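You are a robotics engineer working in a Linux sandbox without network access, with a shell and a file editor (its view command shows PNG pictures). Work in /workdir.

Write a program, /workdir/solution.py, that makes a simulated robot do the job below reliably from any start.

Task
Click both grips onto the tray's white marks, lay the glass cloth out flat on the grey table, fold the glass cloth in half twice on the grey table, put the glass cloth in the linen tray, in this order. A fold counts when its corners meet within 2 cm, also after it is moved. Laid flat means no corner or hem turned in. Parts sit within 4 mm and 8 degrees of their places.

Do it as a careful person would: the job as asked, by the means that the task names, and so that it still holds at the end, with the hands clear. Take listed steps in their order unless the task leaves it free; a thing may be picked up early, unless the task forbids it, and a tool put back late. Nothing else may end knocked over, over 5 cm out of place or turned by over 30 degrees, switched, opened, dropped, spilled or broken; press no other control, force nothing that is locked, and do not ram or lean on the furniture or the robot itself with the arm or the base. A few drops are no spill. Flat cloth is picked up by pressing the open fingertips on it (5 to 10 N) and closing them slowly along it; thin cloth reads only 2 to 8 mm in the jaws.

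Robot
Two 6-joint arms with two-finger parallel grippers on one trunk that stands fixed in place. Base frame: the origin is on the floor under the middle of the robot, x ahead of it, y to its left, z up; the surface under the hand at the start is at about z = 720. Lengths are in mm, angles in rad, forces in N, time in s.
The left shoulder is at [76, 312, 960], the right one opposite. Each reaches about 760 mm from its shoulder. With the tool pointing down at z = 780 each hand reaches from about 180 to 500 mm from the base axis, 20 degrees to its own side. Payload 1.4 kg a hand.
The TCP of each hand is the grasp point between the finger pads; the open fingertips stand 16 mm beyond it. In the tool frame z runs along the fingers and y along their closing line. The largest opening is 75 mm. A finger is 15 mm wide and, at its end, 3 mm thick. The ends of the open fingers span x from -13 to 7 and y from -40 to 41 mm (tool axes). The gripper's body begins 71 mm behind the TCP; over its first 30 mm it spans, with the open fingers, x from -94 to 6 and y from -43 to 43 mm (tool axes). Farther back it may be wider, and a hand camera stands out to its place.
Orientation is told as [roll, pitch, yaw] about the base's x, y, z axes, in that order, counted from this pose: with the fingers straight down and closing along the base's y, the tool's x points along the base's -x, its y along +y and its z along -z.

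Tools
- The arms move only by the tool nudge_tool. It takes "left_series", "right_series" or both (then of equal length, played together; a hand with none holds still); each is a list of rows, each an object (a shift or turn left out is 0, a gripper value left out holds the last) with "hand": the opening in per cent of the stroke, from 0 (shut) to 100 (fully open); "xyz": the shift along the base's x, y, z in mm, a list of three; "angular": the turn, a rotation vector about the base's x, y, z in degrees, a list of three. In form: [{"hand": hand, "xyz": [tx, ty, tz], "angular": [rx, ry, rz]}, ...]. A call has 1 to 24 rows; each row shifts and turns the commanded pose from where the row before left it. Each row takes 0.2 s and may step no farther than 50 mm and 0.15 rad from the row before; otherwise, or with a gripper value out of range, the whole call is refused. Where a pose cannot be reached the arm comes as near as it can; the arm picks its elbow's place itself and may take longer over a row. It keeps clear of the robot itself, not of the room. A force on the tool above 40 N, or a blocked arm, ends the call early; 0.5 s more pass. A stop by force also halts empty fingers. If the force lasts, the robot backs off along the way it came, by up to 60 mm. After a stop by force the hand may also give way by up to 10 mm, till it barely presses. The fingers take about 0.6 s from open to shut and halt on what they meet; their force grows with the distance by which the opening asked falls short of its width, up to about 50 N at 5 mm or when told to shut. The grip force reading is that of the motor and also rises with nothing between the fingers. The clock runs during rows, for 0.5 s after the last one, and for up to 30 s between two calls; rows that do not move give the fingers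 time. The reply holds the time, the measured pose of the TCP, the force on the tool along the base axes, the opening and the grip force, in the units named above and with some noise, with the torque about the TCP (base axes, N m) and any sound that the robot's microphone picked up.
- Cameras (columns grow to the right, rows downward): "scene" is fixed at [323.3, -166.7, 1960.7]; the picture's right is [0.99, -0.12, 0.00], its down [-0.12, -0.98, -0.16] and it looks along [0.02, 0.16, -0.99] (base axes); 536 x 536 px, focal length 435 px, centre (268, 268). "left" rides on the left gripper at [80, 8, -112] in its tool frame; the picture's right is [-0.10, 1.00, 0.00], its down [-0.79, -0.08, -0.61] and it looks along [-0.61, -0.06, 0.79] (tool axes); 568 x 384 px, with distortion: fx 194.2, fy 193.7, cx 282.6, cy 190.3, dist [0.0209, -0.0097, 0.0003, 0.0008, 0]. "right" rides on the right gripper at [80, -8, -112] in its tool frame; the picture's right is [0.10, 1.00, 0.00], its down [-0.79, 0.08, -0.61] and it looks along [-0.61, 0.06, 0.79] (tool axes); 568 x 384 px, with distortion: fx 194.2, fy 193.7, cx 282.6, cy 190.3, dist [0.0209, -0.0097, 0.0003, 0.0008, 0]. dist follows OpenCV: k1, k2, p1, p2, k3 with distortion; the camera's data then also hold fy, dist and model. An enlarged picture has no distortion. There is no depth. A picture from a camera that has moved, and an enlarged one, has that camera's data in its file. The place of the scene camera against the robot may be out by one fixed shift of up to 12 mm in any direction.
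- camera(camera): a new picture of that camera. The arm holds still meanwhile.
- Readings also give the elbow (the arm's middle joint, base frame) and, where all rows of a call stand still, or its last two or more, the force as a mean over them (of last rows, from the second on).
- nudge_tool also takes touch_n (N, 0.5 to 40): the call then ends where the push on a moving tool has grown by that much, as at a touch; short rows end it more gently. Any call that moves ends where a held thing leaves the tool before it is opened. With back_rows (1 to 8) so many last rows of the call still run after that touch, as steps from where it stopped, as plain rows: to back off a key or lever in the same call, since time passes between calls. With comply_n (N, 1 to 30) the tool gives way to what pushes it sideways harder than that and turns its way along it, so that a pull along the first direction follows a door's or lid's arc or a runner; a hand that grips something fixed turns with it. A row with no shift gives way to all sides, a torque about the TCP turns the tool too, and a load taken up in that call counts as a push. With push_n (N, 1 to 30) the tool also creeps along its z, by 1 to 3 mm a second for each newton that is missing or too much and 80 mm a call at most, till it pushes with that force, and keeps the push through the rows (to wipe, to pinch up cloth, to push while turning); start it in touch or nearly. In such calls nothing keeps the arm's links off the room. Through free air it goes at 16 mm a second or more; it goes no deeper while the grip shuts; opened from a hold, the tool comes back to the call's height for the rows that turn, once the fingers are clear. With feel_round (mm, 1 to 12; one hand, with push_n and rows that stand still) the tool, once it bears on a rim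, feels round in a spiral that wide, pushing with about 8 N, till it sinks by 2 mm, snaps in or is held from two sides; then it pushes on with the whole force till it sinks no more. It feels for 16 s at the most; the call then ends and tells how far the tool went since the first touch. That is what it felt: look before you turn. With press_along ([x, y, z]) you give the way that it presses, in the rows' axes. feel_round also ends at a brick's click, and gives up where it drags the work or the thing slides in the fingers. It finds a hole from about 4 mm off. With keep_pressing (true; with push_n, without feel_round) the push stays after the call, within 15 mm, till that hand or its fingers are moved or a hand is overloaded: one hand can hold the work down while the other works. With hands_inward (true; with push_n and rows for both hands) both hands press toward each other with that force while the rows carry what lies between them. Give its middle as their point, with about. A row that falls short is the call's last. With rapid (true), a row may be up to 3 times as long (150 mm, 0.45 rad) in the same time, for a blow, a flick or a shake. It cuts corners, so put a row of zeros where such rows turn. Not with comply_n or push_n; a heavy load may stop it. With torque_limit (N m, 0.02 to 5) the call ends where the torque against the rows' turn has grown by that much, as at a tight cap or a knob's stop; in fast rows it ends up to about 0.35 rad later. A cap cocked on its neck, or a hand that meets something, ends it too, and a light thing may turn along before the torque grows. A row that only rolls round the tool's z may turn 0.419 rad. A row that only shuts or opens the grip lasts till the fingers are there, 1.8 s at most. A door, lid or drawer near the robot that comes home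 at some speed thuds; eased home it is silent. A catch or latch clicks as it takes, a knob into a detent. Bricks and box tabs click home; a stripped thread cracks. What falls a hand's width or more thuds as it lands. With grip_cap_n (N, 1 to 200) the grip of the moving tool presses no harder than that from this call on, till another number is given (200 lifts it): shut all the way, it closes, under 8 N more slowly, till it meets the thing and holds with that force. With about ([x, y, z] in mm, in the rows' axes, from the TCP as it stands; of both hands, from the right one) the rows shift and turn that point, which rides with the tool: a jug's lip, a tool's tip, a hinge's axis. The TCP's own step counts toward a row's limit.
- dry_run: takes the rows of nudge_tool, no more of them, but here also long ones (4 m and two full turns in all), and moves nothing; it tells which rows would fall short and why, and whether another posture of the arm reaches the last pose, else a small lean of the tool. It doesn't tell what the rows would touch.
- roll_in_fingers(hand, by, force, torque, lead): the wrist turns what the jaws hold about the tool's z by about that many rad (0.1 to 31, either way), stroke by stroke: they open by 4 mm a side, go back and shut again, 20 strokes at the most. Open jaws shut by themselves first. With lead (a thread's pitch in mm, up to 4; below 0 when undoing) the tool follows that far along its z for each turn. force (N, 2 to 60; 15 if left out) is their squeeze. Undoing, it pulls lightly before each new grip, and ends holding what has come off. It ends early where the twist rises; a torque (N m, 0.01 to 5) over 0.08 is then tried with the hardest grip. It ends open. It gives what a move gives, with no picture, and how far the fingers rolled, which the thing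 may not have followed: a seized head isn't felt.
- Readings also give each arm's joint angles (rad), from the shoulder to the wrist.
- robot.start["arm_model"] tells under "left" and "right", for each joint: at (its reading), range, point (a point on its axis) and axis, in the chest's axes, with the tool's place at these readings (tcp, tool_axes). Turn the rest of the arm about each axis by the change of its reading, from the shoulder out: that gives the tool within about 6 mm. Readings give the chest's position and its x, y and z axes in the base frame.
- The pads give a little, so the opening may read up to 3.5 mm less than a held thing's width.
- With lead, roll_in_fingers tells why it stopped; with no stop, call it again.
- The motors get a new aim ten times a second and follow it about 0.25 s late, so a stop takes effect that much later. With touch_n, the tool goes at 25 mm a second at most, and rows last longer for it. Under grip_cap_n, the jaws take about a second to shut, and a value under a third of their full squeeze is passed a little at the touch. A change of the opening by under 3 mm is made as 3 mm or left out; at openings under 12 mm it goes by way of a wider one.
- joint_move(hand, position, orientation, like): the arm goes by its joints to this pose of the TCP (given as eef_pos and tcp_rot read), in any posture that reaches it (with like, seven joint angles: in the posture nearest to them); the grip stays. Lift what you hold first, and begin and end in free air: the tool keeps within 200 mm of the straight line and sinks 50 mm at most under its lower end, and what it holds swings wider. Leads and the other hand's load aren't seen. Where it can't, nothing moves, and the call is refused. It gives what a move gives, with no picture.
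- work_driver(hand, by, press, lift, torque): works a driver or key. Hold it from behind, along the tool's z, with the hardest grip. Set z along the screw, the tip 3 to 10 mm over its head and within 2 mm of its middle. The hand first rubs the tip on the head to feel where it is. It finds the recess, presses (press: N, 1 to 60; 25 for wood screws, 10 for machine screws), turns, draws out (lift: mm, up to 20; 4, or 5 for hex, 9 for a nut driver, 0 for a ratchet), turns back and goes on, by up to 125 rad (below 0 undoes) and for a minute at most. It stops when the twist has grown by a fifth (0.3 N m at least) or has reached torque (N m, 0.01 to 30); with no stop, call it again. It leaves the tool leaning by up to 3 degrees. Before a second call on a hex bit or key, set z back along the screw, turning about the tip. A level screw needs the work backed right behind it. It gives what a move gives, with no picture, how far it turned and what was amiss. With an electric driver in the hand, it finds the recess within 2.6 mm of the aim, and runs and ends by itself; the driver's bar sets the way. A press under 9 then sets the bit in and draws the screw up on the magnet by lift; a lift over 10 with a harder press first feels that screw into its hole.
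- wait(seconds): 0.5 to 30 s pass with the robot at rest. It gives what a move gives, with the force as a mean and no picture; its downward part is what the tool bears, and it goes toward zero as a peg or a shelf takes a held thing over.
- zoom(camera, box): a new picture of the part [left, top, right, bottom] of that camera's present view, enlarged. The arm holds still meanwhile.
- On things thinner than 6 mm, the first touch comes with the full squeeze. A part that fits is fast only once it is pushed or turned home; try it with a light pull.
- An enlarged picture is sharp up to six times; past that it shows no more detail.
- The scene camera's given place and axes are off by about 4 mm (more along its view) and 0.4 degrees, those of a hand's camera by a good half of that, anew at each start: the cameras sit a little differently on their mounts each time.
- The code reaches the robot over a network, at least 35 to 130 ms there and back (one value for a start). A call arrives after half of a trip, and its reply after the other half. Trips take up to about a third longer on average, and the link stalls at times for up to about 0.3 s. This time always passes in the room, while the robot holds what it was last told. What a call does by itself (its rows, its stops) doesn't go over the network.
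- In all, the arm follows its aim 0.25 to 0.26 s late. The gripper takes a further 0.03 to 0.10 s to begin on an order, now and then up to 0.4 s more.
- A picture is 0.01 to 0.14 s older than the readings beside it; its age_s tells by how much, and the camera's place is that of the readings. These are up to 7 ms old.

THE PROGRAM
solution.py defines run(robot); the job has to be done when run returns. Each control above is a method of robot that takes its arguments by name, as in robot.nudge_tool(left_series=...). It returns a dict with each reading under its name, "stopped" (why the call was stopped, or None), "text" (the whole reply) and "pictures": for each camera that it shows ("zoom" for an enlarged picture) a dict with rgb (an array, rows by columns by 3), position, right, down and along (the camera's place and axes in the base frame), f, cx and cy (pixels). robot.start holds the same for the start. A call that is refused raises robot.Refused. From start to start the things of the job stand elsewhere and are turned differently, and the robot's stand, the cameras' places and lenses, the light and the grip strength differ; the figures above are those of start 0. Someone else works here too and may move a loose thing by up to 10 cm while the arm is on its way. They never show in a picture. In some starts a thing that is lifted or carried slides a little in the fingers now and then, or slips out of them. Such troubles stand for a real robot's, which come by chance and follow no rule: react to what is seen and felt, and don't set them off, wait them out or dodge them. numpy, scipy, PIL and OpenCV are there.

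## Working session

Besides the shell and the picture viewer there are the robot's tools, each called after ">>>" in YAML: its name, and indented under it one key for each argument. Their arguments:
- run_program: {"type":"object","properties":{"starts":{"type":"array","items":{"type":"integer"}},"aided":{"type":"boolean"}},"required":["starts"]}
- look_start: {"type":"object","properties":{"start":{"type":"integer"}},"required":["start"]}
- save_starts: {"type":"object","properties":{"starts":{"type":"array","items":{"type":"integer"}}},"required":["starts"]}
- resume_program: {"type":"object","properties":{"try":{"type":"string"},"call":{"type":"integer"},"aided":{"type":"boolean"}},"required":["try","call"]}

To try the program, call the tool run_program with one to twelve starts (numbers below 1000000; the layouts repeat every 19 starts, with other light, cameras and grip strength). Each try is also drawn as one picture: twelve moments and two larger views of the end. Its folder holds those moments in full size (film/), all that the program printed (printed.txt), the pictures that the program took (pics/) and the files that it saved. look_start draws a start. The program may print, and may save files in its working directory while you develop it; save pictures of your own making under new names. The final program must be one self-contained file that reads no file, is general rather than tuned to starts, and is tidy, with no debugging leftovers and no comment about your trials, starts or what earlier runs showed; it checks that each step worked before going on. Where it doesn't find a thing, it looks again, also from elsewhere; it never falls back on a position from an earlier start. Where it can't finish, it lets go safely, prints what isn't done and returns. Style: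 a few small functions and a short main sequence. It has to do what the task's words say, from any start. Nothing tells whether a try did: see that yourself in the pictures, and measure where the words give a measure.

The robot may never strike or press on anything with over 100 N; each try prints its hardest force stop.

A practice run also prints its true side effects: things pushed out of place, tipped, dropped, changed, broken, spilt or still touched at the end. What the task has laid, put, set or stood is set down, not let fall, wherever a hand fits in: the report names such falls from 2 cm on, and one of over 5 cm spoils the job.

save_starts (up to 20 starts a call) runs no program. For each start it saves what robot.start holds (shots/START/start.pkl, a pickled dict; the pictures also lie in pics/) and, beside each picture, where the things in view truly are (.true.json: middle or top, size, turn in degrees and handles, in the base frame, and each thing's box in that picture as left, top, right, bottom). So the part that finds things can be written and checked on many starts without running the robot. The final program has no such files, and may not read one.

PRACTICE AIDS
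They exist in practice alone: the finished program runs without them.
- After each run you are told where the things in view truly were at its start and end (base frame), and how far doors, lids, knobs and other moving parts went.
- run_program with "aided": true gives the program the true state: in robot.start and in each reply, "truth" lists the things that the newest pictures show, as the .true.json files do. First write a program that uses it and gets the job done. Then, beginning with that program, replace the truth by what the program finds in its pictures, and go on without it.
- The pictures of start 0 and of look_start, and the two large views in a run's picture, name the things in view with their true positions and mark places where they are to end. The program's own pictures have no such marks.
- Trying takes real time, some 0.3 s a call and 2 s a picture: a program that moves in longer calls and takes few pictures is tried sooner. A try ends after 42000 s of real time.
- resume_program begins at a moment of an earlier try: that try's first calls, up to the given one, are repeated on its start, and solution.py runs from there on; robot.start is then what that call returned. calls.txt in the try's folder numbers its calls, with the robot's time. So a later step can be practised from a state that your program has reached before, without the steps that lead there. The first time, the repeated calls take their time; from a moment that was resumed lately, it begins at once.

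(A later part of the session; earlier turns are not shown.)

View /workdir/runs/206_start536/film.png

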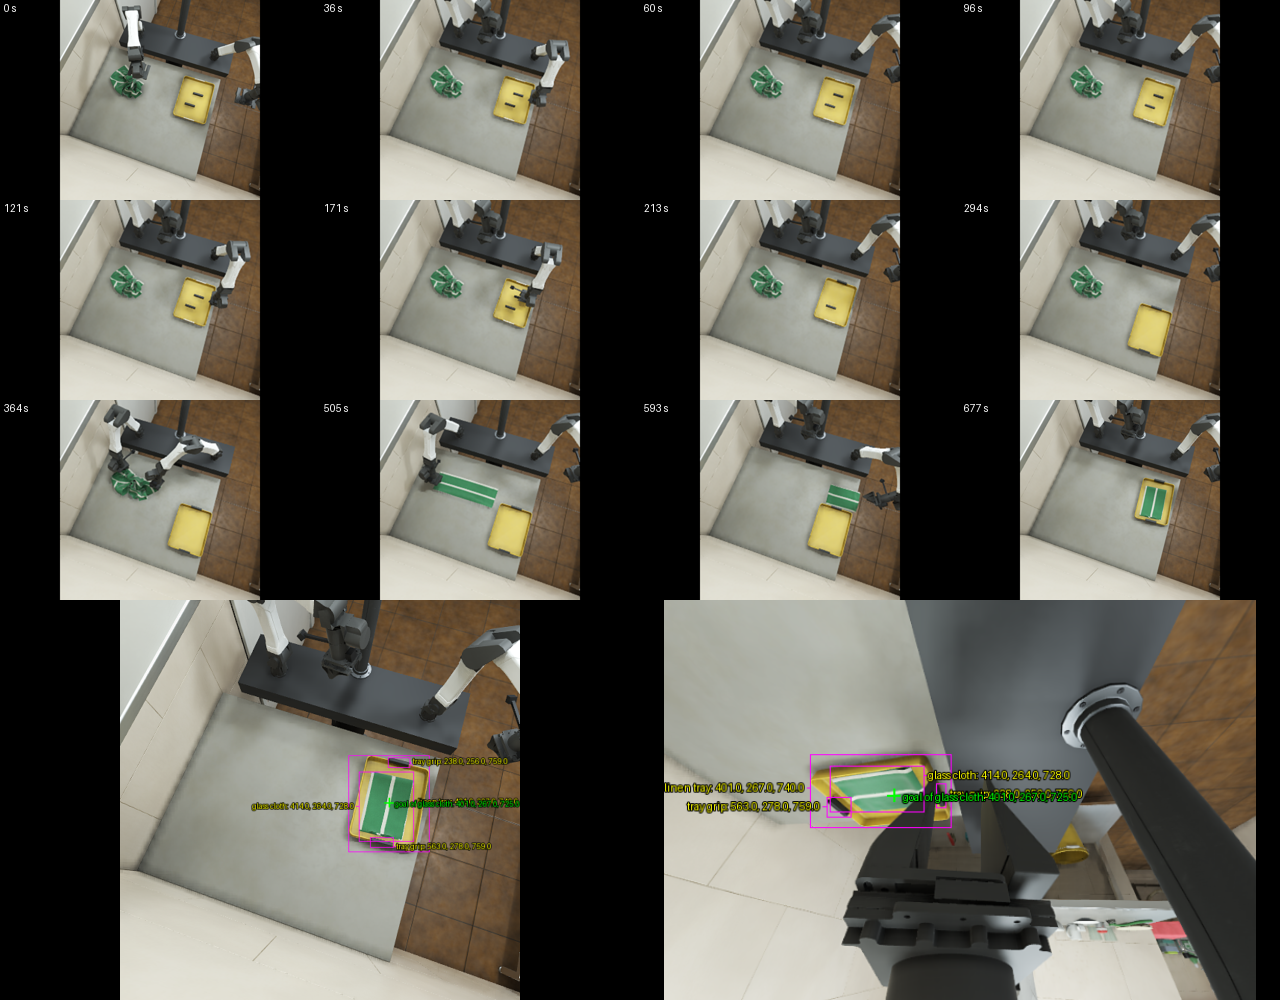

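View /workdir/m.png

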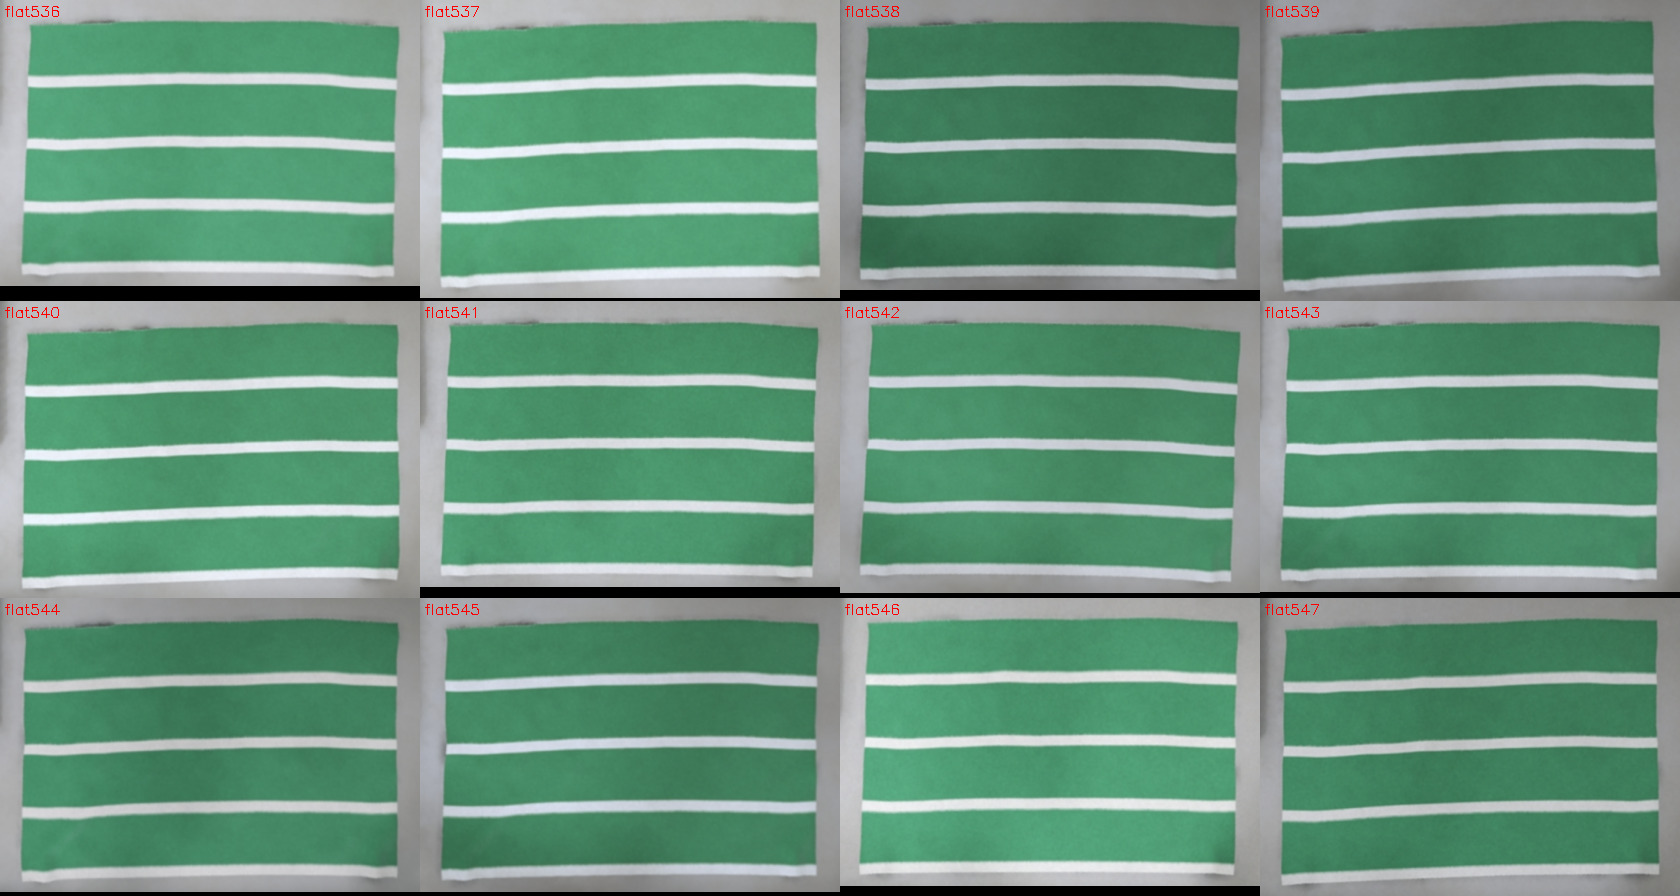

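```bash
cd /workdir && head -150 runs/206_start536/calls.txt | cut -c1-150; grep -n "def fit_grips" -A48 solution.py
```

```text
1 0.8 s nudge_tool
2 3.9 s nudge_tool
3 4.0 s zoom
4 4.1 s zoom
5 4.6 s zoom
6 4.7 s zoom
7 6.3 s nudge_tool
8 8.6 s nudge_tool
9 8.7 s camera
10 10.1 s nudge_tool
11 11.3 s nudge_tool
12 12.3 s nudge_tool
13 13.1 s nudge_tool
14 14.2 s nudge_tool
15 15.4 s nudge_tool
16 16.2 s nudge_tool
17 17.0 s nudge_tool
18 18.6 s nudge_tool
19 19.6 s nudge_tool
20 20.9 s nudge_tool
21 23.1 s nudge_tool
22 23.2 s zoom
23 23.4 s zoom
24 24.8 s nudge_tool
25 27.1 s nudge_tool
26 27.2 s camera
27 28.1 s nudge_tool
28 29.3 s nudge_tool
29 30.3 s nudge_tool
30 31.3 s nudge_tool
31 32.6 s nudge_tool
32 33.4 s nudge_tool
33 34.2 s nudge_tool
34 36.0 s nudge_tool
35 37.1 s nudge_tool
36 38.3 s nudge_tool
37 40.5 s nudge_tool
38 40.6 s zoom
39 40.8 s zoom
40 42.2 s nudge_tool
41 44.5 s nudge_tool
42 44.6 s camera
43 45.5 s nudge_tool
44 46.7 s nudge_tool
45 47.7 s nudge_tool
46 48.5 s nudge_tool
47 49.5 s nudge_tool
48 50.8 s nudge_tool
49 51.6 s nudge_tool
50 52.6 s nudge_tool
51 54.0 s nudge_tool
52 55.0 s nudge_tool
53 56.3 s nudge_tool
54 58.5 s nudge_tool
55 58.6 s zoom
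56 59.0 s zoom
57 60.4 s nudge_tool
58 62.6 s nudge_tool
59 62.7 s camera
60 63.6 s nudge_tool
61 64.8 s nudge_tool
62 65.9 s nudge_tool
63 66.7 s nudge_tool
64 67.7 s nudge_tool
65 68.9 s nudge_tool
66 69.7 s nudge_tool
67 70.6 s nudge_tool
68 72.0 s nudge_tool
69 73.0 s nudge_tool
70 74.2 s nudge_tool
71 76.5 s nudge_tool
72 76.6 s zoom
73 76.8 s zoom
74 78.0 s nudge_tool
75 80.2 s nudge_tool
76 80.3 s camera
77 81.2 s nudge_tool
78 82.5 s nudge_tool
79 83.5 s nudge_tool
80 84.3 s nudge_tool
81 85.3 s nudge_tool
82 86.6 s nudge_tool
83 87.4 s nudge_tool
84 88.2 s nudge_tool
85 89.7 s nudge_tool
86 90.7 s nudge_tool
87 91.7 s nudge_tool
88 94.0 s nudge_tool
89 94.1 s zoom
90 94.2 s zoom
91 95.6 s nudge_tool
92 98.0 s nudge_tool
93 98.1 s camera
94 99.0 s nudge_tool
95 100.2 s nudge_tool
96 101.2 s nudge_tool
97 102.3 s nudge_tool
98 103.3 s nudge_tool
99 104.1 s nudge_tool
100 105.0 s nudge_tool
101 106.4 s nudge_tool
102 107.4 s nudge_tool
103 108.5 s nudge_tool
104 110.7 s nudge_tool
105 110.8 s zoom
106 110.9 s zoom
107 112.4 s nudge_tool
108 114.6 s nudge_tool
109 114.7 s camera
110 115.6 s nudge_tool
111 116.9 s nudge_tool
112 117.7 s nudge_tool
113 118.7 s nudge_tool
114 119.8 s nudge_tool
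115 120.8 s nudge_tool
116 121.6 s nudge_tool
117 122.4 s nudge_tool
118 123.9 s nudge_tool
119 124.9 s nudge_tool
120 125.9 s nudge_tool
121 128.2 s nudge_tool
122 128.3 s zoom
123 128.4 s zoom
124 129.7 s nudge_tool
125 131.9 s nudge_tool
126 132.1 s camera
127 133.0 s nudge_tool
128 134.2 s nudge_tool
129 135.2 s nudge_tool
130 136.2 s nudge_tool
131 137.2 s nudge_tool
132 138.1 s nudge_tool
133 138.9 s nudge_tool
134 140.2 s nudge_tool
135 141.2 s nudge_tool
136 142.2 s nudge_tool
137 144.4 s nudge_tool
138 144.6 s zoom
139 144.7 s zoom
140 146.2 s nudge_tool
141 148.4 s nudge_tool
142 148.5 s camera
143 149.4 s nudge_tool
144 150.6 s nudge_tool
145 151.5 s nudge_tool
146 152.5 s nudge_tool
147 153.9 s nudge_tool
148 154.9 s nudge_tool
149 155.8 s nudge_tool
150 156.6 s nudge_tool
769:def fit_grips(rig):
770-    """Click on the near grip and then the far one, sliding the tray so that each mark is within reach."""
771-    bare = [NEAR, FAR]
772-    for _ in range(14):
773-        try:
774-            tray = search(rig, find_tray, bare)
775-            if not bare:
776-                return
777-            if shift_needed(rig, tray, bare[0], 12):
778-                slide_tray(rig, tray, tray._replace(centre=tray.centre + (shift_needed(rig, tray, bare[0], 25), 0)))
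779-            else:
780-                fit_grip(rig, tray, bare[0])
781-                bare.pop(0)
782-        except Trouble as trouble:
783-            print(f"Looking again: {trouble}.")
784-        let_go(rig, ["left"])
785-    raise Trouble("the grips would not go on")
786-
787-
788-# ---------------------------------------------------------------- seeing the cloth
789-
790-CLOTH_LEVEL = TABLE + 2
791-LONG, SHORT = 492.0, 338.0
792-STRIPE = 14.0  # white stripes run along the long side, the first one on its very edge
793-FLAT, STRIP, PACKET = (497.0, 323.0), (497.0, 158.0), (252.0, 158.0)  # what the green measures after none, one and two folds
794-
795-Corner = namedtuple("Corner", "score place inward hand hemmed")
796-Corner.__doc__ = "A corner that lies open. Looking inward along its short edge, it is on the side of that hand."
797-
798-
799-def side_of(hand):
800-    return 1 if hand == "left" else -1
801-
802-
803-def left_edge(look, tray):
804-    """The y at which the floor shows beside the table, left of the tray."""
805-    points = grid(tray.point(50, 170, TABLE), (180, 130))
806-    view = look(points[180, 130], 180)
807-    floor = cluster(ndimage.binary_opening(view.sample(points, brownness) > 0, iterations=3), 5)
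808-    floor &= (np.abs(tray.local(points)) > Tray.HALF + 6).any(-1)
809-    if floor.any(1).sum() < 60:
810-        raise Trouble("the table's edge is not in sight")
811-    edge = np.percentile(points[0, floor[floor.any(1)].argmax(1), 1], 20)
812-    return edge - 14 * max(0.0, view.centre[1] - edge) / (view.centre[2] - TABLE)  # from beyond the edge, the top's side shows too
813-
814-
815-def box_means(image, step):
816-    """A function that gives, for each cell, the mean over a box at given distances (mm) from it."""
817-    pad = int(100 / step)
```

```bash
cd /workdir && sed -n 470,770p solution.py
```

```text
def rectangle_round(points):
    """The middle, the sides (long one first) and the bearing of the smallest rectangle round level points."""
    centre, size, angle = cv2.minAreaRect(points[:, :2].astype(np.float32))
    return np.array(centre), np.sort(size)[::-1], wrap(angle + 90 * (size[0] < size[1]), 180)


def borders(score):
    """Where a score changes sign: places as (column, row), and unit normals that point uphill."""
    inside = score > 0
    rows, cols = np.nonzero(inside & ~ndimage.binary_erosion(inside, border_value=1))
    slopes = np.gradient(cv2.GaussianBlur(np.tanh(12 * score), (0, 0), 1.5))
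    normals = np.c_[slopes[1][rows, cols], slopes[0][rows, cols]]
    normals /= norm(normals, axis=1, keepdims=True) + 1e-9
    return np.c_[cols, rows] - 0.45 * normals, normals


def clear_of_fingers(view, pose, width, places):
    """Which places of a hand's picture are neither at its margin nor at the gripper."""
    tip = view.pixels(pose.pos + TIP * pose.rot[:, 2])
    across, below = (places - tip).T
    inside = (places > 5).all(1) & (places < np.array(view.image.shape[1::-1]) - 6).all(1)
    return inside & ((below < -8) | (np.abs(across) > 0.72 * width + 20 + 1.05 * below))


def drawn(view, points, tangents):
    """An anticlockwise outline as a view shows it: places and inward normals."""
    places = view.pixels(points)
    along = view.pixels(points + tangents) - places
    return places, np.c_[along[:, 1], -along[:, 0]] / (norm(along, axis=1, keepdims=True) + 1e-9)


def align(places, normals, draw, prior):
    """Fit draw(change) -> (places, normals) to seen borders: the change, its covariance, the number that fit."""
    root = np.linalg.cholesky(prior)
    guess = np.zeros(len(root))
    for gate in (40, 28, 20, 14, 10, 7, 5, 4, 3, 2.5, 2, 2):
        model, front = draw(root @ guess)
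        weight = 2.0 * gate + 4
        far, near = cKDTree(np.c_[model, weight * front]).query(np.c_[places, weight * normals])
        miss = ((places - model[near]) * front[near]).sum(1)
        trust = (far < 1.5 * gate + 4) / (1 + (2.5 * miss / gate) ** 2) ** 2 / (1.0 + gate) ** 2
        slopes = np.array([((draw(root @ guess + 0.01 * way)[0] - model)[near] * front[near]).sum(1) * 100 for way in root.T])
        certainty = (slopes * trust) @ slopes.T + np.eye(len(root))
        guess += np.linalg.solve(certainty, (slopes * trust) @ miss - guess)
    return root @ guess, root @ np.linalg.solve(certainty, root.T), int(((np.abs(miss) < 1.5) & (far < 7)).sum())


# ---------------------------------------------------------------- the tray and its grips

FLOOR, RIM, WALL = TABLE + 5, TABLE + 40, 4.0
GRIP_LENGTH, GRIP_WIDTH, GRIP_HEIGHT = 80.0, 14.0, 22.0
SLOT = 12.0  # how far a grip goes down over the rim
GRASP = 20.0  # from a held grip's foot up to the TCP
CARRY = RIM + GRASP + 9
NEAR, FAR = -1, 1


class Tray(namedtuple("Tray", "centre yaw bare")):
    """The tray's place, and the sides whose white marks are in view."""

    HALF = np.array([165.0, 125.0])

    def point(self, along, across, z):
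        return at(self.centre, z) + along * heading(self.yaw) + across * heading(self.yaw + 90)

    def local(self, places):
        return (places - at(self.centre, 0)) @ np.c_[heading(self.yaw), heading(self.yaw + 90)]

    def mark(self, side):
        return self.point(side * (self.HALF[0] - WALL / 2), 0, RIM)

    def right_edge(self):
        return min(self.point(end * self.HALF[0], -self.HALF[1], 0)[1] for end in (NEAR, FAR))

    def level_under(self, place):
        """The height at which a grip's foot stands there."""
        beyond = (np.abs(self.local(place)) - self.HALF).max()
        return FLOOR if beyond < -8 else TABLE if beyond > 6 else RIM - SLOT + 2

    def outline(self, view):
        """The yellow silhouette: the rim where a wall is seen from within, else the wall's shaded foot, and the marks' ends."""
        radius, points, tangents = 20.0, [], []
        for quarter, signs in enumerate(((1, 1), (-1, 1), (-1, -1), (1, -1))):
            hub, start = self.point(*(self.HALF - radius) * signs, 0), self.yaw + 90 * quarter
            straight = np.arange(0, 2 * (self.HALF[quarter % 2] - radius), 2.0)
            steps = [(angle, 0.0) for angle in range(0, 90, 6)] + [(90, run) for run in straight]
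            points += [hub + radius * heading(start + angle) + run * heading(start + 180) for angle, run in steps]
            tangents += [heading(start + angle + 90) for angle, _ in steps]
        points, tangents = np.array(points), np.array(tangents)
        points[:, 2] = np.where(np.cross(tangents, view.centre - points)[:, 2] > 0, RIM - 1, TABLE + 9)
        yellow = np.abs(self.local(points)[:, 1]) > GRIP_LENGTH / 2 + 6
        pieces = [(points[yellow], tangents[yellow])]
        profile = [(self.HALF[0] - min(run, WALL), RIM - max(run - WALL, 0)) for run in range(14)]
        for side, end in product(self.bare, (-1, 1)):
            over = np.array([self.point(side * along, end * GRIP_LENGTH / 2, z) for along, z in profile])
            pieces.append((over[:-1], -side * end * np.diff(over, axis=0)))
        return [np.vstack(part) for part in zip(*pieces)]


def find_tray(look, bare=()):
    points = grid(at((450, 250), RIM), 400, step=4)
    yellow = ndimage.binary_opening(look(points[100, 100], 400).sample(points, yellowness) > 0)
    centre, size, line = rectangle_round(points[cluster(yellow, 8)])
    if np.abs(size - 2 * Tray.HALF).max() > 40:
        raise Trouble("the tray is not in sight")
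    rough = np.r_[centre, line]
    view = look(centre, 210)

    def tray(change):
        return Tray(rough[:2] + change[:2], rough[2] + change[2], tuple(bare))

    change = align(*borders(yellowness(view.image)), lambda c: drawn(view, *tray(c).outline(view)), np.diag([15.0, 15.0, 5.0]) ** 2)[0]
    return tray(change)


def find_grips(view, centre, half):
    """The middles and bearings of dark bars of a grip's size."""
    points = grid(centre, half, step=0.5)
    dark, found = view.sample(points, darkness), []
    for least in (0.14, 0.07, 0.0, -0.07):  # the strictest first, since it leaves out a bar's shadow
        labels, _ = ndimage.label(cv2.morphologyEx((dark > least).astype(np.uint8), cv2.MORPH_OPEN, np.ones((9, 9))))
        for label in np.nonzero(np.bincount(labels.ravel())[1:] > 2500)[0] + 1:
            blob = points[labels == label]
            spreads, axes = np.linalg.eigh(np.cov(blob[:, :2].T))
            width, length = np.sqrt(12 * np.abs(spreads))
            bar = 11.5 < width < 30 and 70 < length < 95 and len(blob) / 4 > 0.96 * width * length
            if bar and np.percentile(dark[labels == label], 85) > 0.1 and all(norm(blob.mean(0) - other) > 10 for other, _ in found):
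                found.append((blob.mean(0), bearing(axes[:, 1])))
    return found


def loose_grip(look, tray, side):
    """The loose grip that is nearest to a mark."""
    grips = find_grips(look(tray.centre, 270), at(tray.centre, FLOOR + GRIP_HEIGHT / 2), 260)
    loose = [grip for grip in grips if all(norm(grip[0] - tray.mark(done)) > 45 for done in (NEAR, FAR) if done not in tray.bare)]
    loose = [grip for grip in loose if grip[0][0] > TRUNK + 15]  # the robot's own stand has dark bars too
    if not loose:
        raise Trouble("no loose grip is in sight")
    return min(loose, key=lambda grip: (tray.level_under(grip[0]) == TABLE, norm(grip[0] - tray.mark(side))))


def astride(rig, place, line):
    """The left tool upright at a place, set to close across a line."""
    poses = [Pose(place, facing(wrap(line + 90, 180) - 90 + half)) for half in (0, 180)]
    poses = [pose for pose in poses if rig.reaches("left", pose) and rig.reaches("left", raised(pose, 30))]
    if not poses:
        raise Trouble("a place on the tray is out of reach")
    return min(poses, key=lambda pose: abs(rig.arms["left"].solve(pose)[0][5]) + 0.2 * norm(turn_between(pose.rot, rig.pose("left").rot)))


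def holds(rig, width, spare=1.5):
    return -3.5 < rig.width("left") - width < spare


def grasp(rig, goal, width, spare=1.5):
    """Come down astride a thing of that width and shut the fingers on it."""
    rig.jaws(["left"], width + 28)
    rig.settle({"left": raised(goal, 26)}, within=2)
    rig.settle({"left": goal}, within=2, tries=1)
    rig.jaws(["left"], 0)
    if not holds(rig, width, spare):
        raise Trouble("the fingers did not get hold")


def pick_grip(rig, tray, centre, line):
    """Take a grip by its middle and lift it just over the rim's height."""
    foot = tray.level_under(centre)
    goal = astride(rig, at(centre, foot + GRASP), line)
    rig.jaws(["left"], 60)
    for height in (100, 55):
        rig.travel({"left": raised(goal, height)})
        view = rig.locate("left", tray.outline, yellowness)
    seen = [grip for grip in find_grips(view, at(centre, foot + GRIP_HEIGHT / 2), 70) if norm((grip[0] - centre)[:2]) < 20]
    if not seen:
        raise Trouble("the grip is no longer there")
    centre, line = seen[0]
    goal = Pose(at(centre, foot + GRASP), turn(np.radians(wrap(line - bearing(goal.rot[:, 0]), 180)) * UP) @ goal.rot)
    grasp(rig, goal, GRIP_WIDTH)
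    rig.move({"left": Pose(at(centre, CARRY), goal.rot)}, step=20)


def held_middle(view, pose):
    """How far the middle of the held grip lies from the TCP, judged by its sides and its end under the camera."""
    line = bearing(-pose.rot[:, 0])
    top = grid(pose.pos - 27 * heading(line) + (GRIP_HEIGHT - GRASP - 1) * UP, (6, 16), line, 0.25)
    for least in (0.0, 0.07, 0.14, 0.2):  # ever stricter, till shadows are left out
        dark = biggest(view.sample(top, darkness) > least)
        if dark.mean() * 32 < GRIP_WIDTH + 1:
            break
    if abs(dark.mean() * 32 - GRIP_WIDTH) > 4:
        raise Trouble("the grip does not lie straight in the fingers")
    across = (top[dark].mean(0) - pose.pos) @ heading(line + 90)
    foot = grid(pose.pos - 40 * heading(line) + across * heading(line + 90) - GRASP * UP, (25, 16), line, 0.25)
    ends = np.where(biggest(view.sample(foot, darkness) > least), (foot - pose.pos) @ heading(line), 0.0).min(0)
    along = np.sort(ends)[12] + GRIP_LENGTH / 2
    return along * heading(line) + across * heading(line + 90)


def mark_middle(view, tray, side, line):
    """The middle of a white mark, judged by its end under the camera."""
    colours = view.sample(grid(tray.mark(side) - GRIP_LENGTH / 2 * heading(line) - UP, (15, 0.5), line, 0.25)).mean(1)
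    whiteness = colours[:, 2] / (colours[:, 1] + 1)
    bare, white = np.median(whiteness[:12]), np.median(whiteness[-12:])
    if white - bare < 0.15:
        raise Trouble("the white mark is not in sight")
    return tray.mark(side) + (15 - 30 * np.mean(whiteness > (bare + white) / 2)) * heading(line)


def line_up(rig, tray, side):
    """Bring the held grip over a mark; gives the pose in which it would sit home."""
    over = astride(rig, at(tray.mark(side), CARRY), tray.yaw + 90)
    rig.travel({"left": Pose(over.pos - 45 * side * heading(tray.yaw), over.rot)})
    view, along = rig.locate("left", tray.outline, yellowness), -over.rot[:, 0]
    seat = mark_middle(view, tray, side, bearing(along)) - held_middle(view, rig.pose("left")) + (GRASP - SLOT) * UP
    rig.settle({"left": Pose(seat + (SLOT + 7) * UP, over.rot)}, within=2.5)
    before = rig.pose("left").pos
    rig.locate("left", tray._replace(bare=[other for other in tray.bare if other != side]).outline, yellowness)
    return Pose(seat + along * (along @ (rig.pose("left").pos - before)), over.rot)


def slot_on(rig, seat):
    """Lower the held grip over the rim; where it lands on the rim's top, try a little to each side."""
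    for offset in (0, 1.4, -1.4, 2.8, -2.8):
        goal = Pose(seat.pos + offset * seat.rot[:, 1], seat.rot)
        rig.settle({"left": raised(goal, SLOT + 4)}, within=0.8)
        for force in (2, 9):
            rig.press({"left": raised(goal, 5)}, force)
            if rig.pose("left").pos[2] < seat.pos[2] + 0.6 * SLOT:
                return goal
    raise Trouble("the grip would not go over the rim")


def press_home(rig, seat):
    """Slot the held grip on and press till it snaps, which it does only right on its mark."""
    clicks = rig.clicks
    for offset in (-0.5, -3, 2, -5.5, 4.5):
        goal = slot_on(rig, Pose(seat.pos + offset * seat.rot[:, 0], seat.rot))
        for force in (9, 16, 22, 27):
            with suppress(Trouble):
                rig.press({"left": goal}, force)
            if rig.clicks > clicks:
                return
        rig.move({"left": raised(goal, SLOT + 4)}, step=10)
    raise Trouble("the grip did not snap on")


def fit_grip(rig, tray, side):
    """Take a loose grip and click it on; one that will not go on is stood back in the tray."""
    pick_grip(rig, tray, *search(rig, loose_grip, tray, side))
    try:
        press_home(rig, line_up(rig, tray, side))
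    except Trouble:
        if holds(rig, GRIP_WIDTH):
            rot = facing(bearing(-rig.pose("left").rot[:, 0]))
            rig.travel({"left": Pose(at(rig.pose("left").pos, CARRY + 15), rot)})
            rig.move({"left": [Pose(tray.point(0, 0, z), rot) for z in (CARRY + 15, FLOOR + GRASP)]}, step=15)
        raise


def slide_tray(rig, tray, target):
    """Slide the tray by its left wall till it stands like another one, or as much of the way as the reach allows."""
    for share, along, lean in product((1.0, 0.6, 0.3), (-80, -50, -110, 0, 60), (10, 15, 20, 5, 25, 0, 30)):
        stop = Tray(tray.centre + share * (target.centre - tray.centre), tray.yaw + share * (target.yaw - tray.yaw), ())
        start, goal = (Pose(each.point(along, Tray.HALF[1] - WALL / 2, RIM + 4), facing(each.yaw, lean)) for each in (tray, stop))
        if all(rig.reaches("left", raised(pose, height)) for pose in (start, goal) for height in (0, 60)):
            break
    else:
        raise Trouble("the tray is out of reach")
    rig.jaws(["left"], 34)
    rig.travel({"left": raised(start, 60)})
    rig.locate("left", tray.outline, yellowness)
    grasp(rig, start, WALL, spare=8)  # the cloth may lie against the wall
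    rig.settle({"left": goal}, within=4, tries=2)


def bring_tray(rig, target, within=12):
    """Slide the tray till the camera shows it at a place."""
    for _ in range(5):
        try:
            tray = search(rig, find_tray)
            if norm(tray.centre - target.centre) < within and abs(tray.yaw - target.yaw) < within / 3:
                return tray
            slide_tray(rig, tray, target)
        except Trouble as trouble:
            print(f"Looking again: {trouble}.")
        let_go(rig, ["left"])
    raise Trouble("the tray would not slide")


def shift_needed(rig, tray, side, margin):
    """How far ahead the tray has to go for a mark to be within reach by a margin."""
    for shift in range(0, 200, 5):
        with suppress(Trouble):
            astride(rig, at(tray.mark(side), CARRY) + side * (margin - shift) * heading(0), tray.yaw + 90)
            return -side * shift
    raise Trouble("the tray is out of reach")


def fit_grips(rig):
    """Click on the near grip and then the far one, sliding the tray so that each mark is within reach."""
```

```bash
cd /workdir && ls runs/206_start536/ runs/206_start536/pics | head -70; for d in runs/206_start*; do echo -n "$d "; grep -c camera $d/calls.txt; done
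```

```text
runs/206_start536/:
calls.txt
film
film.png
pics
printed.txt
solution.py

runs/206_start536/pics:
000_left.json
000_left.png
000_right.json
000_right.png
000_scene.json
000_scene.png
003_zoom.json
003_zoom.png
004_zoom.json
004_zoom.png
005_zoom.json
005_zoom.png
006_zoom.json
006_zoom.png
010_left.json
010_left.png
025_zoom.json
025_zoom.png
026_zoom.json
026_zoom.png
030_left.json
030_left.png
044_zoom.json
044_zoom.png
045_zoom.json
045_zoom.png
049_left.json
049_left.png
064_zoom.json
064_zoom.png
065_zoom.json
065_zoom.png
069_left.json
069_left.png
084_zoom.json
084_zoom.png
085_zoom.json
085_zoom.png
089_left.json
089_left.png
104_zoom.json
104_zoom.png
105_zoom.json
105_zoom.png
109_left.json
109_left.png
123_zoom.json
123_zoom.png
124_zoom.json
124_zoom.png
128_left.json
128_left.png
143_zoom.json
143_zoom.png
144_zoom.json
144_zoom.png
147_left.json
147_left.png
161_zoom.json
161_zoom.png
162_zoom.json
runs/206_start536 56
runs/206_start537 49
runs/206_start538 50
runs/206_start539 49
runs/206_start540 48
runs/206_start541 47
runs/206_start542 50
runs/206_start543 51
runs/206_start544 46
runs/206_start545 47
runs/206_start546 48
runs/206_start547 48
```

```bash
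cd /workdir && sed -n 1,470p solution.py
```

```text
"""Click two grips onto a tray, spread a glass cloth, fold it twice and lay it in the tray.

All places are in the frame of the scene camera's picture. The hand cameras are matched against what
that picture shows, and a running estimate of the arms' joint errors turns such places into commands.
"""
import copy
from collections import namedtuple
from contextlib import suppress
from itertools import product

import cv2
import numpy as np
from scipy import ndimage
from scipy.spatial import cKDTree
from scipy.spatial.transform import Rotation

HANDS = ("left", "right")
UP = np.array([0.0, 0.0, 1.0])
TOOL_DOWN = np.diag([-1.0, 1.0, -1.0])
TABLE = 720.0
TIP = 16.5  # from the TCP down to where the fingertips touch
STROKE = 75.0
TRUNK = 238.0  # how far ahead an upright wrist has to stay to clear the robot
JOINT_STIFFNESS = np.array([70.0, 70.0, 70.0, 8.7, 8.7, 8.7])  # N m per rad

Pose = namedtuple("Pose", "pos rot")
norm = np.linalg.norm


class Trouble(Exception):
    """A step did not go as planned."""


# ---------------------------------------------------------------- geometry

def unit(vector):
    return np.asarray(vector, float) / (norm(vector) + 1e-12)


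def turn(rotation_vector):
    return cv2.Rodrigues(np.asarray(rotation_vector, float))[0]


def turn_between(start, end):
    return Rotation.from_matrix(end @ start.T).as_rotvec()


def heading(degrees):
    return np.array([np.cos(np.radians(degrees)), np.sin(np.radians(degrees)), 0.0])


def bearing(vector):
    return np.degrees(np.arctan2(vector[1], vector[0]))


def wrap(degrees, period=360.0):
    return (degrees + period / 2) % period - period / 2


def at(place, z):
    return np.array([place[0], place[1], z], float)


def raised(pose, height):
    return Pose(pose.pos + height * UP, pose.rot)


def facing(degrees, lean=0.0):
    """The tool with its camera behind it and its fingers leaning toward a bearing; it closes across that."""
    return turn(np.radians(degrees) * UP) @ turn([0.0, -np.radians(lean), 0.0]) @ TOOL_DOWN


# ---------------------------------------------------------------- the robot

class Arm:
    """Kinematics of one arm."""

    def __init__(self, model, chest):
        self.real = [i for i, axis in enumerate(model["axis"]) if norm(axis) > 0.5]
        self.home = np.array(model["at"])[self.real]
        self.low, self.high = np.array(model["range"])[self.real].T
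        self.points = np.array(model["point"])[self.real] + chest
        self.axes = np.array([unit(model["axis"][i]) for i in self.real])
        self.tool = Pose(np.array(model["tcp"]) + chest, np.array(model["tool_axes"]).T)

    def forward(self, joints):
        """The tool's pose, and its shift and turn per rad of each joint."""
        rot, shift, points, axes = np.eye(3), np.zeros(3), [], []
        for axis, point, angle in zip(self.axes, self.points, joints - self.home):
            points.append(rot @ point + shift)
            axes.append(rot @ axis)
            step = turn(axis * angle)
            shift, rot = shift + rot @ (point - step @ point), rot @ step
        pose = Pose(rot @ self.tool.pos + shift, rot @ self.tool.rot)
        return pose, np.vstack([np.cross(axes, pose.pos - np.array(points)).T, np.array(axes).T])

    def solve(self, pose, margin=0.0):
        """The joint angles that come nearest to a pose, and whether they reach it."""
        low, high = self.low + margin * np.array([1, 1, 5, 1, 1, 1]), self.high - margin
        scale = np.repeat([1.0, 200.0], 3)
        joints = self.home.copy()
        for _ in range(25):
            now, slopes = self.forward(joints)
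            miss, slopes = scale * np.r_[pose.pos - now.pos, turn_between(now.rot, pose.rot)], scale[:, None] * slopes
            if norm(miss) < 0.3:
                return joints, True
            step = np.linalg.solve(slopes.T @ slopes + 30 * np.eye(6), slopes.T @ miss)
            joints = np.clip(joints + step * min(1.0, 0.5 / np.abs(step).max()), low, high)
        return joints, False


class Calibration:
    """A Kalman filter for both arms' joint errors and the scene camera's shift."""

    FIRST = np.radians([0.7, 0.7, 1.0, 2.5, 2.0, 2.5])
    DRIFT = np.radians([0.25, 0.25, 0.35, 0.9, 0.6, 0.6])
    SWUNG = np.radians([0.0, 0.0, 0.0, 3.5, 2.0, 1.0])  # the play in a wrist that has been swung far round

    def __init__(self):
        self.state = np.zeros(15)
        self.spread = np.diag(np.r_[self.FIRST, self.FIRST, 9.0, 9.0, 1.5] ** 2)
        self.posture = {}

    @staticmethod
    def effect(hand, slopes):
        blocks = [slopes * (hand == other) for other in HANDS]
        return np.hstack(blocks + [np.eye(6, 3)])

    def error(self, hand, slopes):
        return self.effect(hand, slopes) @ self.state

    def doubt(self, hand, joints, slopes):
        """The covariance of the error at a new posture."""
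        share = min(1.0, 0.1 + norm(joints - self.posture.get(hand, joints)))
        self.posture[hand] = joints
        own = np.arange(6) + 6 * HANDS.index(hand)
        self.spread[own, own] += share * self.DRIFT ** 2
        effect = self.effect(hand, slopes)
        return effect @ self.spread @ effect.T

    def loosened(self, hand, play):
        """A copy that allows for more play in a hand's joints."""
        other, own = copy.deepcopy(self), np.arange(6) + 6 * HANDS.index(hand)
        other.spread[own, own] += play ** 2
        return other

    def learn(self, hand, slopes, change, before, after):
        gain = self.spread @ self.effect(hand, slopes).T @ np.linalg.inv(before)
        self.state += gain @ change
        self.spread -= gain @ (before - after) @ gain.T


class Rig:
    """The robot with its commanded poses, its latest readings and its calibration."""

    def __init__(self, robot):
        self.robot, self.now = robot, robot.start
        self.scene = View(robot.start["pictures"]["scene"])
        self.cast = self.scene.cast * colour_cast(self.scene.sample(grid(at((480, -20), TABLE), (200, 380), step=2)))
        self.arms = {h: Arm(robot.start["arm_model"][h], np.array(self.now["chest position"])) for h in HANDS}
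        self.aim = {h: self.read(h) for h in HANDS}
        self.trim = {h: np.zeros(6) for h in HANDS}  # what the joints' sag and friction take from a command just now
        self.jolted = set()  # hands whose command is not known well since a stop
        self.mount = {h: np.zeros(3) for h in HANDS}  # how far each camera sits off its given place, in tool axes
        self.clicks = 0
        self.calibration = Calibration()

    def read(self, hand):
        rot = Rotation.from_euler("xyz", self.now[hand + "_tcp_rot"]).as_matrix() @ TOOL_DOWN
        return Pose(np.array(self.now[hand + "_eef_pos"]), rot)

    def joints(self, hand):
        return np.array(self.now[hand + "_joint angles"])[self.arms[hand].real]

    def width(self, hand):
        return self.now[hand + "_grip_width"]

    def error(self, hand, joints):
        return self.calibration.error(hand, self.arms[hand].forward(joints)[1])

    def pose(self, hand):
        """Where the tool truly is, as far as is known."""
        read, error = self.read(hand), self.error(hand, self.joints(hand))
        return Pose(read.pos + error[:3], turn(error[3:]) @ read.rot)

    def command(self, hand, pose, load=(0.0, 0.0, 0.0)):
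        """The command that brings the tool truly to a pose, also where a load (N) acts on its fingertips."""
        arm = self.arms[hand]
        slopes = arm.forward(arm.solve(pose)[0])[1]
        torques = slopes.T @ np.r_[load, np.cross(-TIP * UP, load)] / 1000
        change = self.trim[hand] - self.calibration.error(hand, slopes) - slopes @ (torques / JOINT_STIFFNESS)
        return Pose(pose.pos + change[:3], turn(change[3:]) @ pose.rot)

    def reaches(self, hand, pose, load=(0.0, 0.0, 0.0)):
        goal = self.command(hand, pose, load)
        overhang = 42 * max(0.0, -goal.rot[0, 0]) + 105 * min(goal.rot[0, 2], 0.55)
        beside = abs((goal.pos + goal.rot @ (94, 0, -112))[1]) > 520  # the camera is past the trunk's end
        return (beside or goal.pos[0] - overhang > TRUNK) and self.arms[hand].solve(goal, 0.08)[1]

    def play(self, rows, **options):
        """Send rows; a refusal, a stop, a slip or a row that falls short is trouble."""
        for first in range(0, len(next(iter(rows.values()))), 24):
            try:
                self.now = self.robot.nudge_tool(**{h + "_series": r[first:first + 24] for h, r in rows.items()}, **options)
            except self.robot.Refused as refusal:
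                self.now = {**self.now, "stopped": f"refused: {refusal}", "text": ""}
            self.clicks += any(line.startswith("heard") and ("snap" in line or "click" in line) for line in self.now["text"].splitlines())
            if self.now["stopped"] or "out of reach" in self.now["text"]:
                self.aim.update({h: self.read(h) for h in rows})
                self.jolted.update(rows)
                raise Trouble(self.now["stopped"] or "a place is out of reach")

    def steer(self, paths, step=30.0, openings=(), **options):
        """Play paths of commanded poses, at most step mm a row, with an opening of the jaws for each pose if given."""
        rows = {h: [] for h in paths}
        for index, goals in enumerate(zip(*paths.values())):
            legs = {h: (goal.pos - self.aim[h].pos, turn_between(self.aim[h].rot, goal.rot)) for h, goal in zip(paths, goals)}
            count = int(max(max(norm(shift) / step, norm(spin) / min(0.14, 0.006 * step)) for shift, spin in legs.values())) + 1
            jaws = {"hand": 100 * openings[index] / STROKE} if len(openings) else {}
            for hand, (shift, spin) in legs.items():
                rows[hand] += [{"xyz": (shift / count).tolist(), "angular": np.degrees(spin / count).tolist(), **jaws}] * count
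            self.aim.update(zip(paths, goals))
        self.play(rows, **options)

    def move(self, paths, step=30.0, load=(0.0, 0.0, 0.0), **options):
        """Move hands together through true poses: one pose or a list of them for each."""
        paths = {h: [path] if isinstance(path, Pose) else path for h, path in paths.items()}
        self.steer({h: [self.command(h, pose, load) for pose in path] for h, path in paths.items()}, step, **options)

    def travel(self, goals):
        """Move hands through free air the way that their joints turn, rising or sinking evenly."""
        paths = {}
        for hand, goal in goals.items():
            arm, start = self.arms[hand], self.pose(hand)
            self.trim[hand] = np.zeros(6)
            if hand in self.jolted:
                self.jolted.remove(hand)
                self.aim[hand] = self.read(hand)
            first, last = arm.solve(start)[0], arm.solve(goal)[0]
            between = {share: arm.forward(first + share * (last - first))[0] for share in (0.25, 0.5, 0.75)}
            rise = (goal.pos - start.pos)[2]
            paths[hand] = [Pose(at(pose.pos, start.pos[2] + share * rise), pose.rot) for share, pose in between.items()] + [goal]
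        self.move(paths, step=48)

    def settle(self, goals, within=1.0, tries=4):
        """Go to poses in free air and work off what the soft joints fall short of them."""
        self.move(goals, step=15)
        for _ in range(tries):
            misses = {h: np.r_[goal.pos - self.pose(h).pos, turn_between(self.pose(h).rot, goal.rot)] for h, goal in goals.items()}
            if all(norm(miss[:3]) < within and norm(miss[3:]) < 0.009 * within for miss in misses.values()):
                return
            for hand, miss in misses.items():
                self.trim[hand] += 0.9 * miss
            self.move(goals)

    def press(self, goals, force):
        """Bear down on what the tools rest on at these poses, without skidding."""
        self.move(goals, step=7, load=force * UP)

    def rests_at(self, hand, goal, fingers=2):
        """Correct the calibration by a tool that rests at a goal's height, and on two fingers at its slope; gives both misses."""
        joints, pose = self.joints(hand), self.pose(hand)
        slopes = self.arms[hand].forward(joints)[1]
        before = self.calibration.doubt(hand, joints, slopes)
        felt = np.array([np.r_[UP, 0, 0, 0], np.r_[0, 0, 0, np.cross(pose.rot[:, 1], UP)]])
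        miss = np.array([goal.pos[2] - pose.pos[2], goal.rot[2, 1] - pose.rot[2, 1]])
        gain = before @ felt.T @ np.linalg.inv(felt @ before @ felt.T + np.diag([0.4, 0.002 if fingers == 2 else 1.0]) ** 2)
        self.calibration.learn(hand, slopes, gain @ miss, before, before - gain @ felt @ before)
        return miss

    def unload(self, hands):
        """Take the push off the tools, so that they cannot spring forward."""
        with suppress(Trouble):
            self.steer({h: [raised(self.read(h), 2)] for h in hands}, step=20)

    def jaws(self, hands, *openings, **options):
        self.play({h: [{"hand": 100 * mm / STROKE} for mm in openings] for h in hands}, **options)

    def look(self, centre, half):
        """The scene camera's enlarged picture of a square on the table."""
        corners = self.scene.pixels([at(centre, TABLE) + 1.2 * half * heading(angle) for angle in range(0, 360, 30)])
        size = np.array(self.scene.image.shape[1::-1])
        span = int(min(np.ptp(corners, axis=0).max(), size.min()))
        left, top = np.clip(corners.mean(0) - span / 2, 0, size - span).astype(int).tolist()
        reply = self.robot.zoom(camera="scene", box=[left, top, left + span, top + span])
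        return View(reply["pictures"]["zoom"], self.cast)

    def glance(self, hand):
        """A picture of a hand's camera, placed where that camera truly is."""
        view, read = View(self.robot.camera(camera=hand)["pictures"][hand]), self.read(hand)
        view = view.moved(read.pos, np.r_[read.rot @ self.mount[hand], 0, 0, 0])
        return view.moved(read.pos, self.error(hand, self.joints(hand)))

    def sight_fingers(self, hand):
        """Learn how a camera sits on its hand from where it shows the tip of the shut fingers."""
        self.jaws([hand], 0)
        view, pose, steps = self.glance(hand), self.pose(hand), np.arange(-12, 12.1, 0.25)
        tip, across = pose.pos + pose.rot @ [5.0, 0.0, 15.3], pose.rot[:, 1]
        down = np.cross(unit(tip - view.centre), across)
        light = view.sample(tip + steps[:, None, None] * down + steps[None, :, None] * across).max(-1)
        dark = biggest(light < np.sqrt(np.percentile(light, 2) * np.median(light)))
        top = np.argmax(dark.sum(1) > 8)
        end = dark[top + 6:top + 18]
        if abs(steps[top]) < 7 and 3.5 < end.sum() / 48 < 6.5:
            self.mount[hand] -= (steps[top] * down + (end * steps).sum() / end.sum() * across) @ pose.rot

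    def locate(self, hand, outline, colour, least=60):
        """Correct the calibration by matching a hand's picture to a known outline; gives the corrected picture."""
        view, pose, joints = self.glance(hand), self.pose(hand), self.joints(hand)
        places, normals = borders(colour(view.image))
        clear = clear_of_fingers(view, pose, self.width(hand), places)
        slopes, (points, tangents) = self.arms[hand].forward(joints)[1], outline(view)

        def draw(change):
            return drawn(view.moved(pose.pos, change), points, tangents)

        def match(play):
            calibration = self.calibration.loosened(hand, play)
            before = calibration.doubt(hand, joints, slopes)
            change, after, fitted = align(places[clear], normals[clear], draw, before)
            calibration.learn(hand, slopes, change, before, after)
            return fitted * (change @ np.linalg.solve(before, change) < 45), change, calibration

        strict, loose = match(0.0), match(2 * Calibration.FIRST)
        fitted, change, calibration = loose if loose[0] > 1.15 * strict[0] else strict
        if fitted < least:
            raise Trouble("the hand camera does not see things where they were")
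        self.calibration = calibration
        return view.moved(pose.pos, change)


PARKED = {"left": Pose(np.array([170.0, 520.0, 960.0]), facing(30)), "right": Pose(np.array([130.0, -80.0, 1010.0]), facing(75, 14))}
LOOKOUT = {"right": Pose(np.array([310.0, -170.0, 1055.0]), facing(0, 15)), "left": Pose(np.array([310.0, 290.0, 1055.0]), facing(0, 15))}


def park(rig, hands=HANDS):
    """Take hands up and out of the scene camera's way."""
    poses = {h: rig.pose(h) for h in hands}
    with suppress(Trouble):
        rig.move({h: Pose(at(pose.pos, max(pose.pos[2], 830)), pose.rot) for h, pose in poses.items()}, step=40)
    rig.travel({h: PARKED[h] for h in hands})


def let_go(rig, hands):
    """Open hands where they are, and park them."""
    opening = max(40, *(rig.width(h) for h in hands))
    for _ in range(4):
        rig.unload(hands)
        with suppress(Trouble):
            rig.jaws(hands, opening)
        if min(rig.width(h) for h in hands) > opening - 5:
            break
    park(rig, hands)


def search(rig, find, *args):
    """Let a function find its thing with the scene camera or else with a hand's, from high over the table."""
    for hand, lookout in LOOKOUT.items():
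        with suppress(Trouble):
            return find(rig.look, *args)
        rig.jaws([hand], STROKE)
        rig.travel({hand: lookout})
        view = rig.glance(hand)
        park(rig, [hand])
        with suppress(Trouble):
            return find(lambda centre, half: view, *args)
    return find(rig.look, *args)


# ---------------------------------------------------------------- pictures

def colour_cast(image):
    """The tint of what should be grey."""
    some = image.reshape(-1, 3)[::5]
    grey = some[(np.ptp(some, axis=1) < 0.22 * some.max(1)) & (some.max(1) > 70)]
    return np.median(grey / grey.mean(1, keepdims=True), axis=0) if len(grey) > 200 else np.ones(3)


class View:
    """A picture, freed of distortion and colour cast, with its camera."""

    def __init__(self, picture, cast=None):
        self.centre = np.array(picture["position"], float)
        self.axes = np.array([picture["right"], picture["down"], picture["along"]], float).T
        self.focal = np.array([picture["f"], picture.get("fy", picture["f"])])
        self.middle = np.array([picture["cx"], picture["cy"]]) - 0.5
        rgb = picture["rgb"]
        if "dist" in picture:
            lens = np.array([[self.focal[0], 0, self.middle[0]], [0, self.focal[1], self.middle[1]], [0, 0, 1]])
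            rgb = cv2.undistort(rgb, lens, np.array(picture["dist"], float))
        image = cv2.GaussianBlur(rgb.astype(np.float32), (0, 0), 0.7)
        self.cast = colour_cast(image) if cast is None else cast
        self.image = (image / self.cast).astype(np.float32)
        self.scored = {None: self.image}

    def moved(self, pivot, change):
        """The same picture with its camera shifted, and turned about a pivot."""
        view, spin = copy.copy(self), turn(change[3:])
        view.centre, view.axes = pivot + change[:3] + spin @ (self.centre - pivot), spin @ self.axes
        return view

    def pixels(self, points):
        local = (np.asarray(points, float) - self.centre) @ self.axes
        return local[..., :2] / np.maximum(local[..., 2:], 1.0) * self.focal + self.middle

    def sample(self, points, score=None):
        """The picture's colours, or a score of them, at a two-dimensional array of points."""
        where = self.pixels(points).astype(np.float32)
        if score not in self.scored:
            self.scored[score] = score(self.image)
        return cv2.remap(self.scored[score], where[..., 0], where[..., 1], cv2.INTER_LINEAR)


def grid(centre, half, degrees=0.0, step=1.0):
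    """Level points round a centre, out to half[0] along a bearing and half[1] across it."""
    along, across = (np.arange(-reach, reach + step / 2, step) for reach in np.broadcast_to(half, 2))
    return centre + along[:, None, None] * heading(degrees) + across[None, :, None] * heading(degrees + 90)


def greenness(image):
    return (image[..., 1] - image[..., 0]) / (image[..., 1] + image[..., 0] + 20) - 0.09


def lightness(image):
    return image.mean(-1)


def saturation(image):
    return (image[..., 1] - image[..., 2]) / (image[..., 1] + image[..., 2] + 20)


def yellow_hue(image):
    red, green, blue = np.moveaxis(image, -1, 0)
    return np.minimum(saturation(image) - 0.07, (0.4 * (green - blue) - np.abs(red - 1.08 * green)) / (green + 20))


def tray_colour(image):
    colours = image[yellow_hue(image) > 0]
    if len(colours) < 500:
        raise Trouble("the tray is not in sight")
    return np.median(colours[colours[:, 1] > 0.75 * np.percentile(colours[:, 1], 95)], axis=0)


def yellowness(image):
    colour = tray_colour(image)
    score = np.minimum(2 * yellow_hue(image), 0.4 * ((image[..., 1] - image[..., 2]) / (colour[1] - colour[2]) - 0.4))
    enclosed = cv2.morphologyEx((score > 0).astype(np.uint8), cv2.MORPH_CLOSE, np.ones((35, 35)))
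    shaded = (cv2.erode(enclosed, np.ones((5, 5))) > 0) & (saturation(image) > 0.75 * saturation(colour))
    return np.where(shaded, np.maximum(score, 0.05), score)


def darkness(image):
    return np.minimum(0.58 - image[..., 1] / tray_colour(image)[1], 0.32 - saturation(image))


def brownness(image):
    red, green, blue = np.moveaxis(image, -1, 0)
    return np.minimum((red - blue) / (red + blue + 20) - 0.07, np.minimum(red - green - 0.45 * (green - blue), 10) / 100)


def biggest(mask):
    labels, count = ndimage.label(mask)
    return labels == 1 + np.argmax(np.bincount(labels.ravel())[1:]) if count else mask


def cluster(mask, reach):
    """The biggest group of a mask's patches that come within twice a reach of each other."""
    return biggest(ndimage.binary_dilation(mask, iterations=reach)) & mask
```

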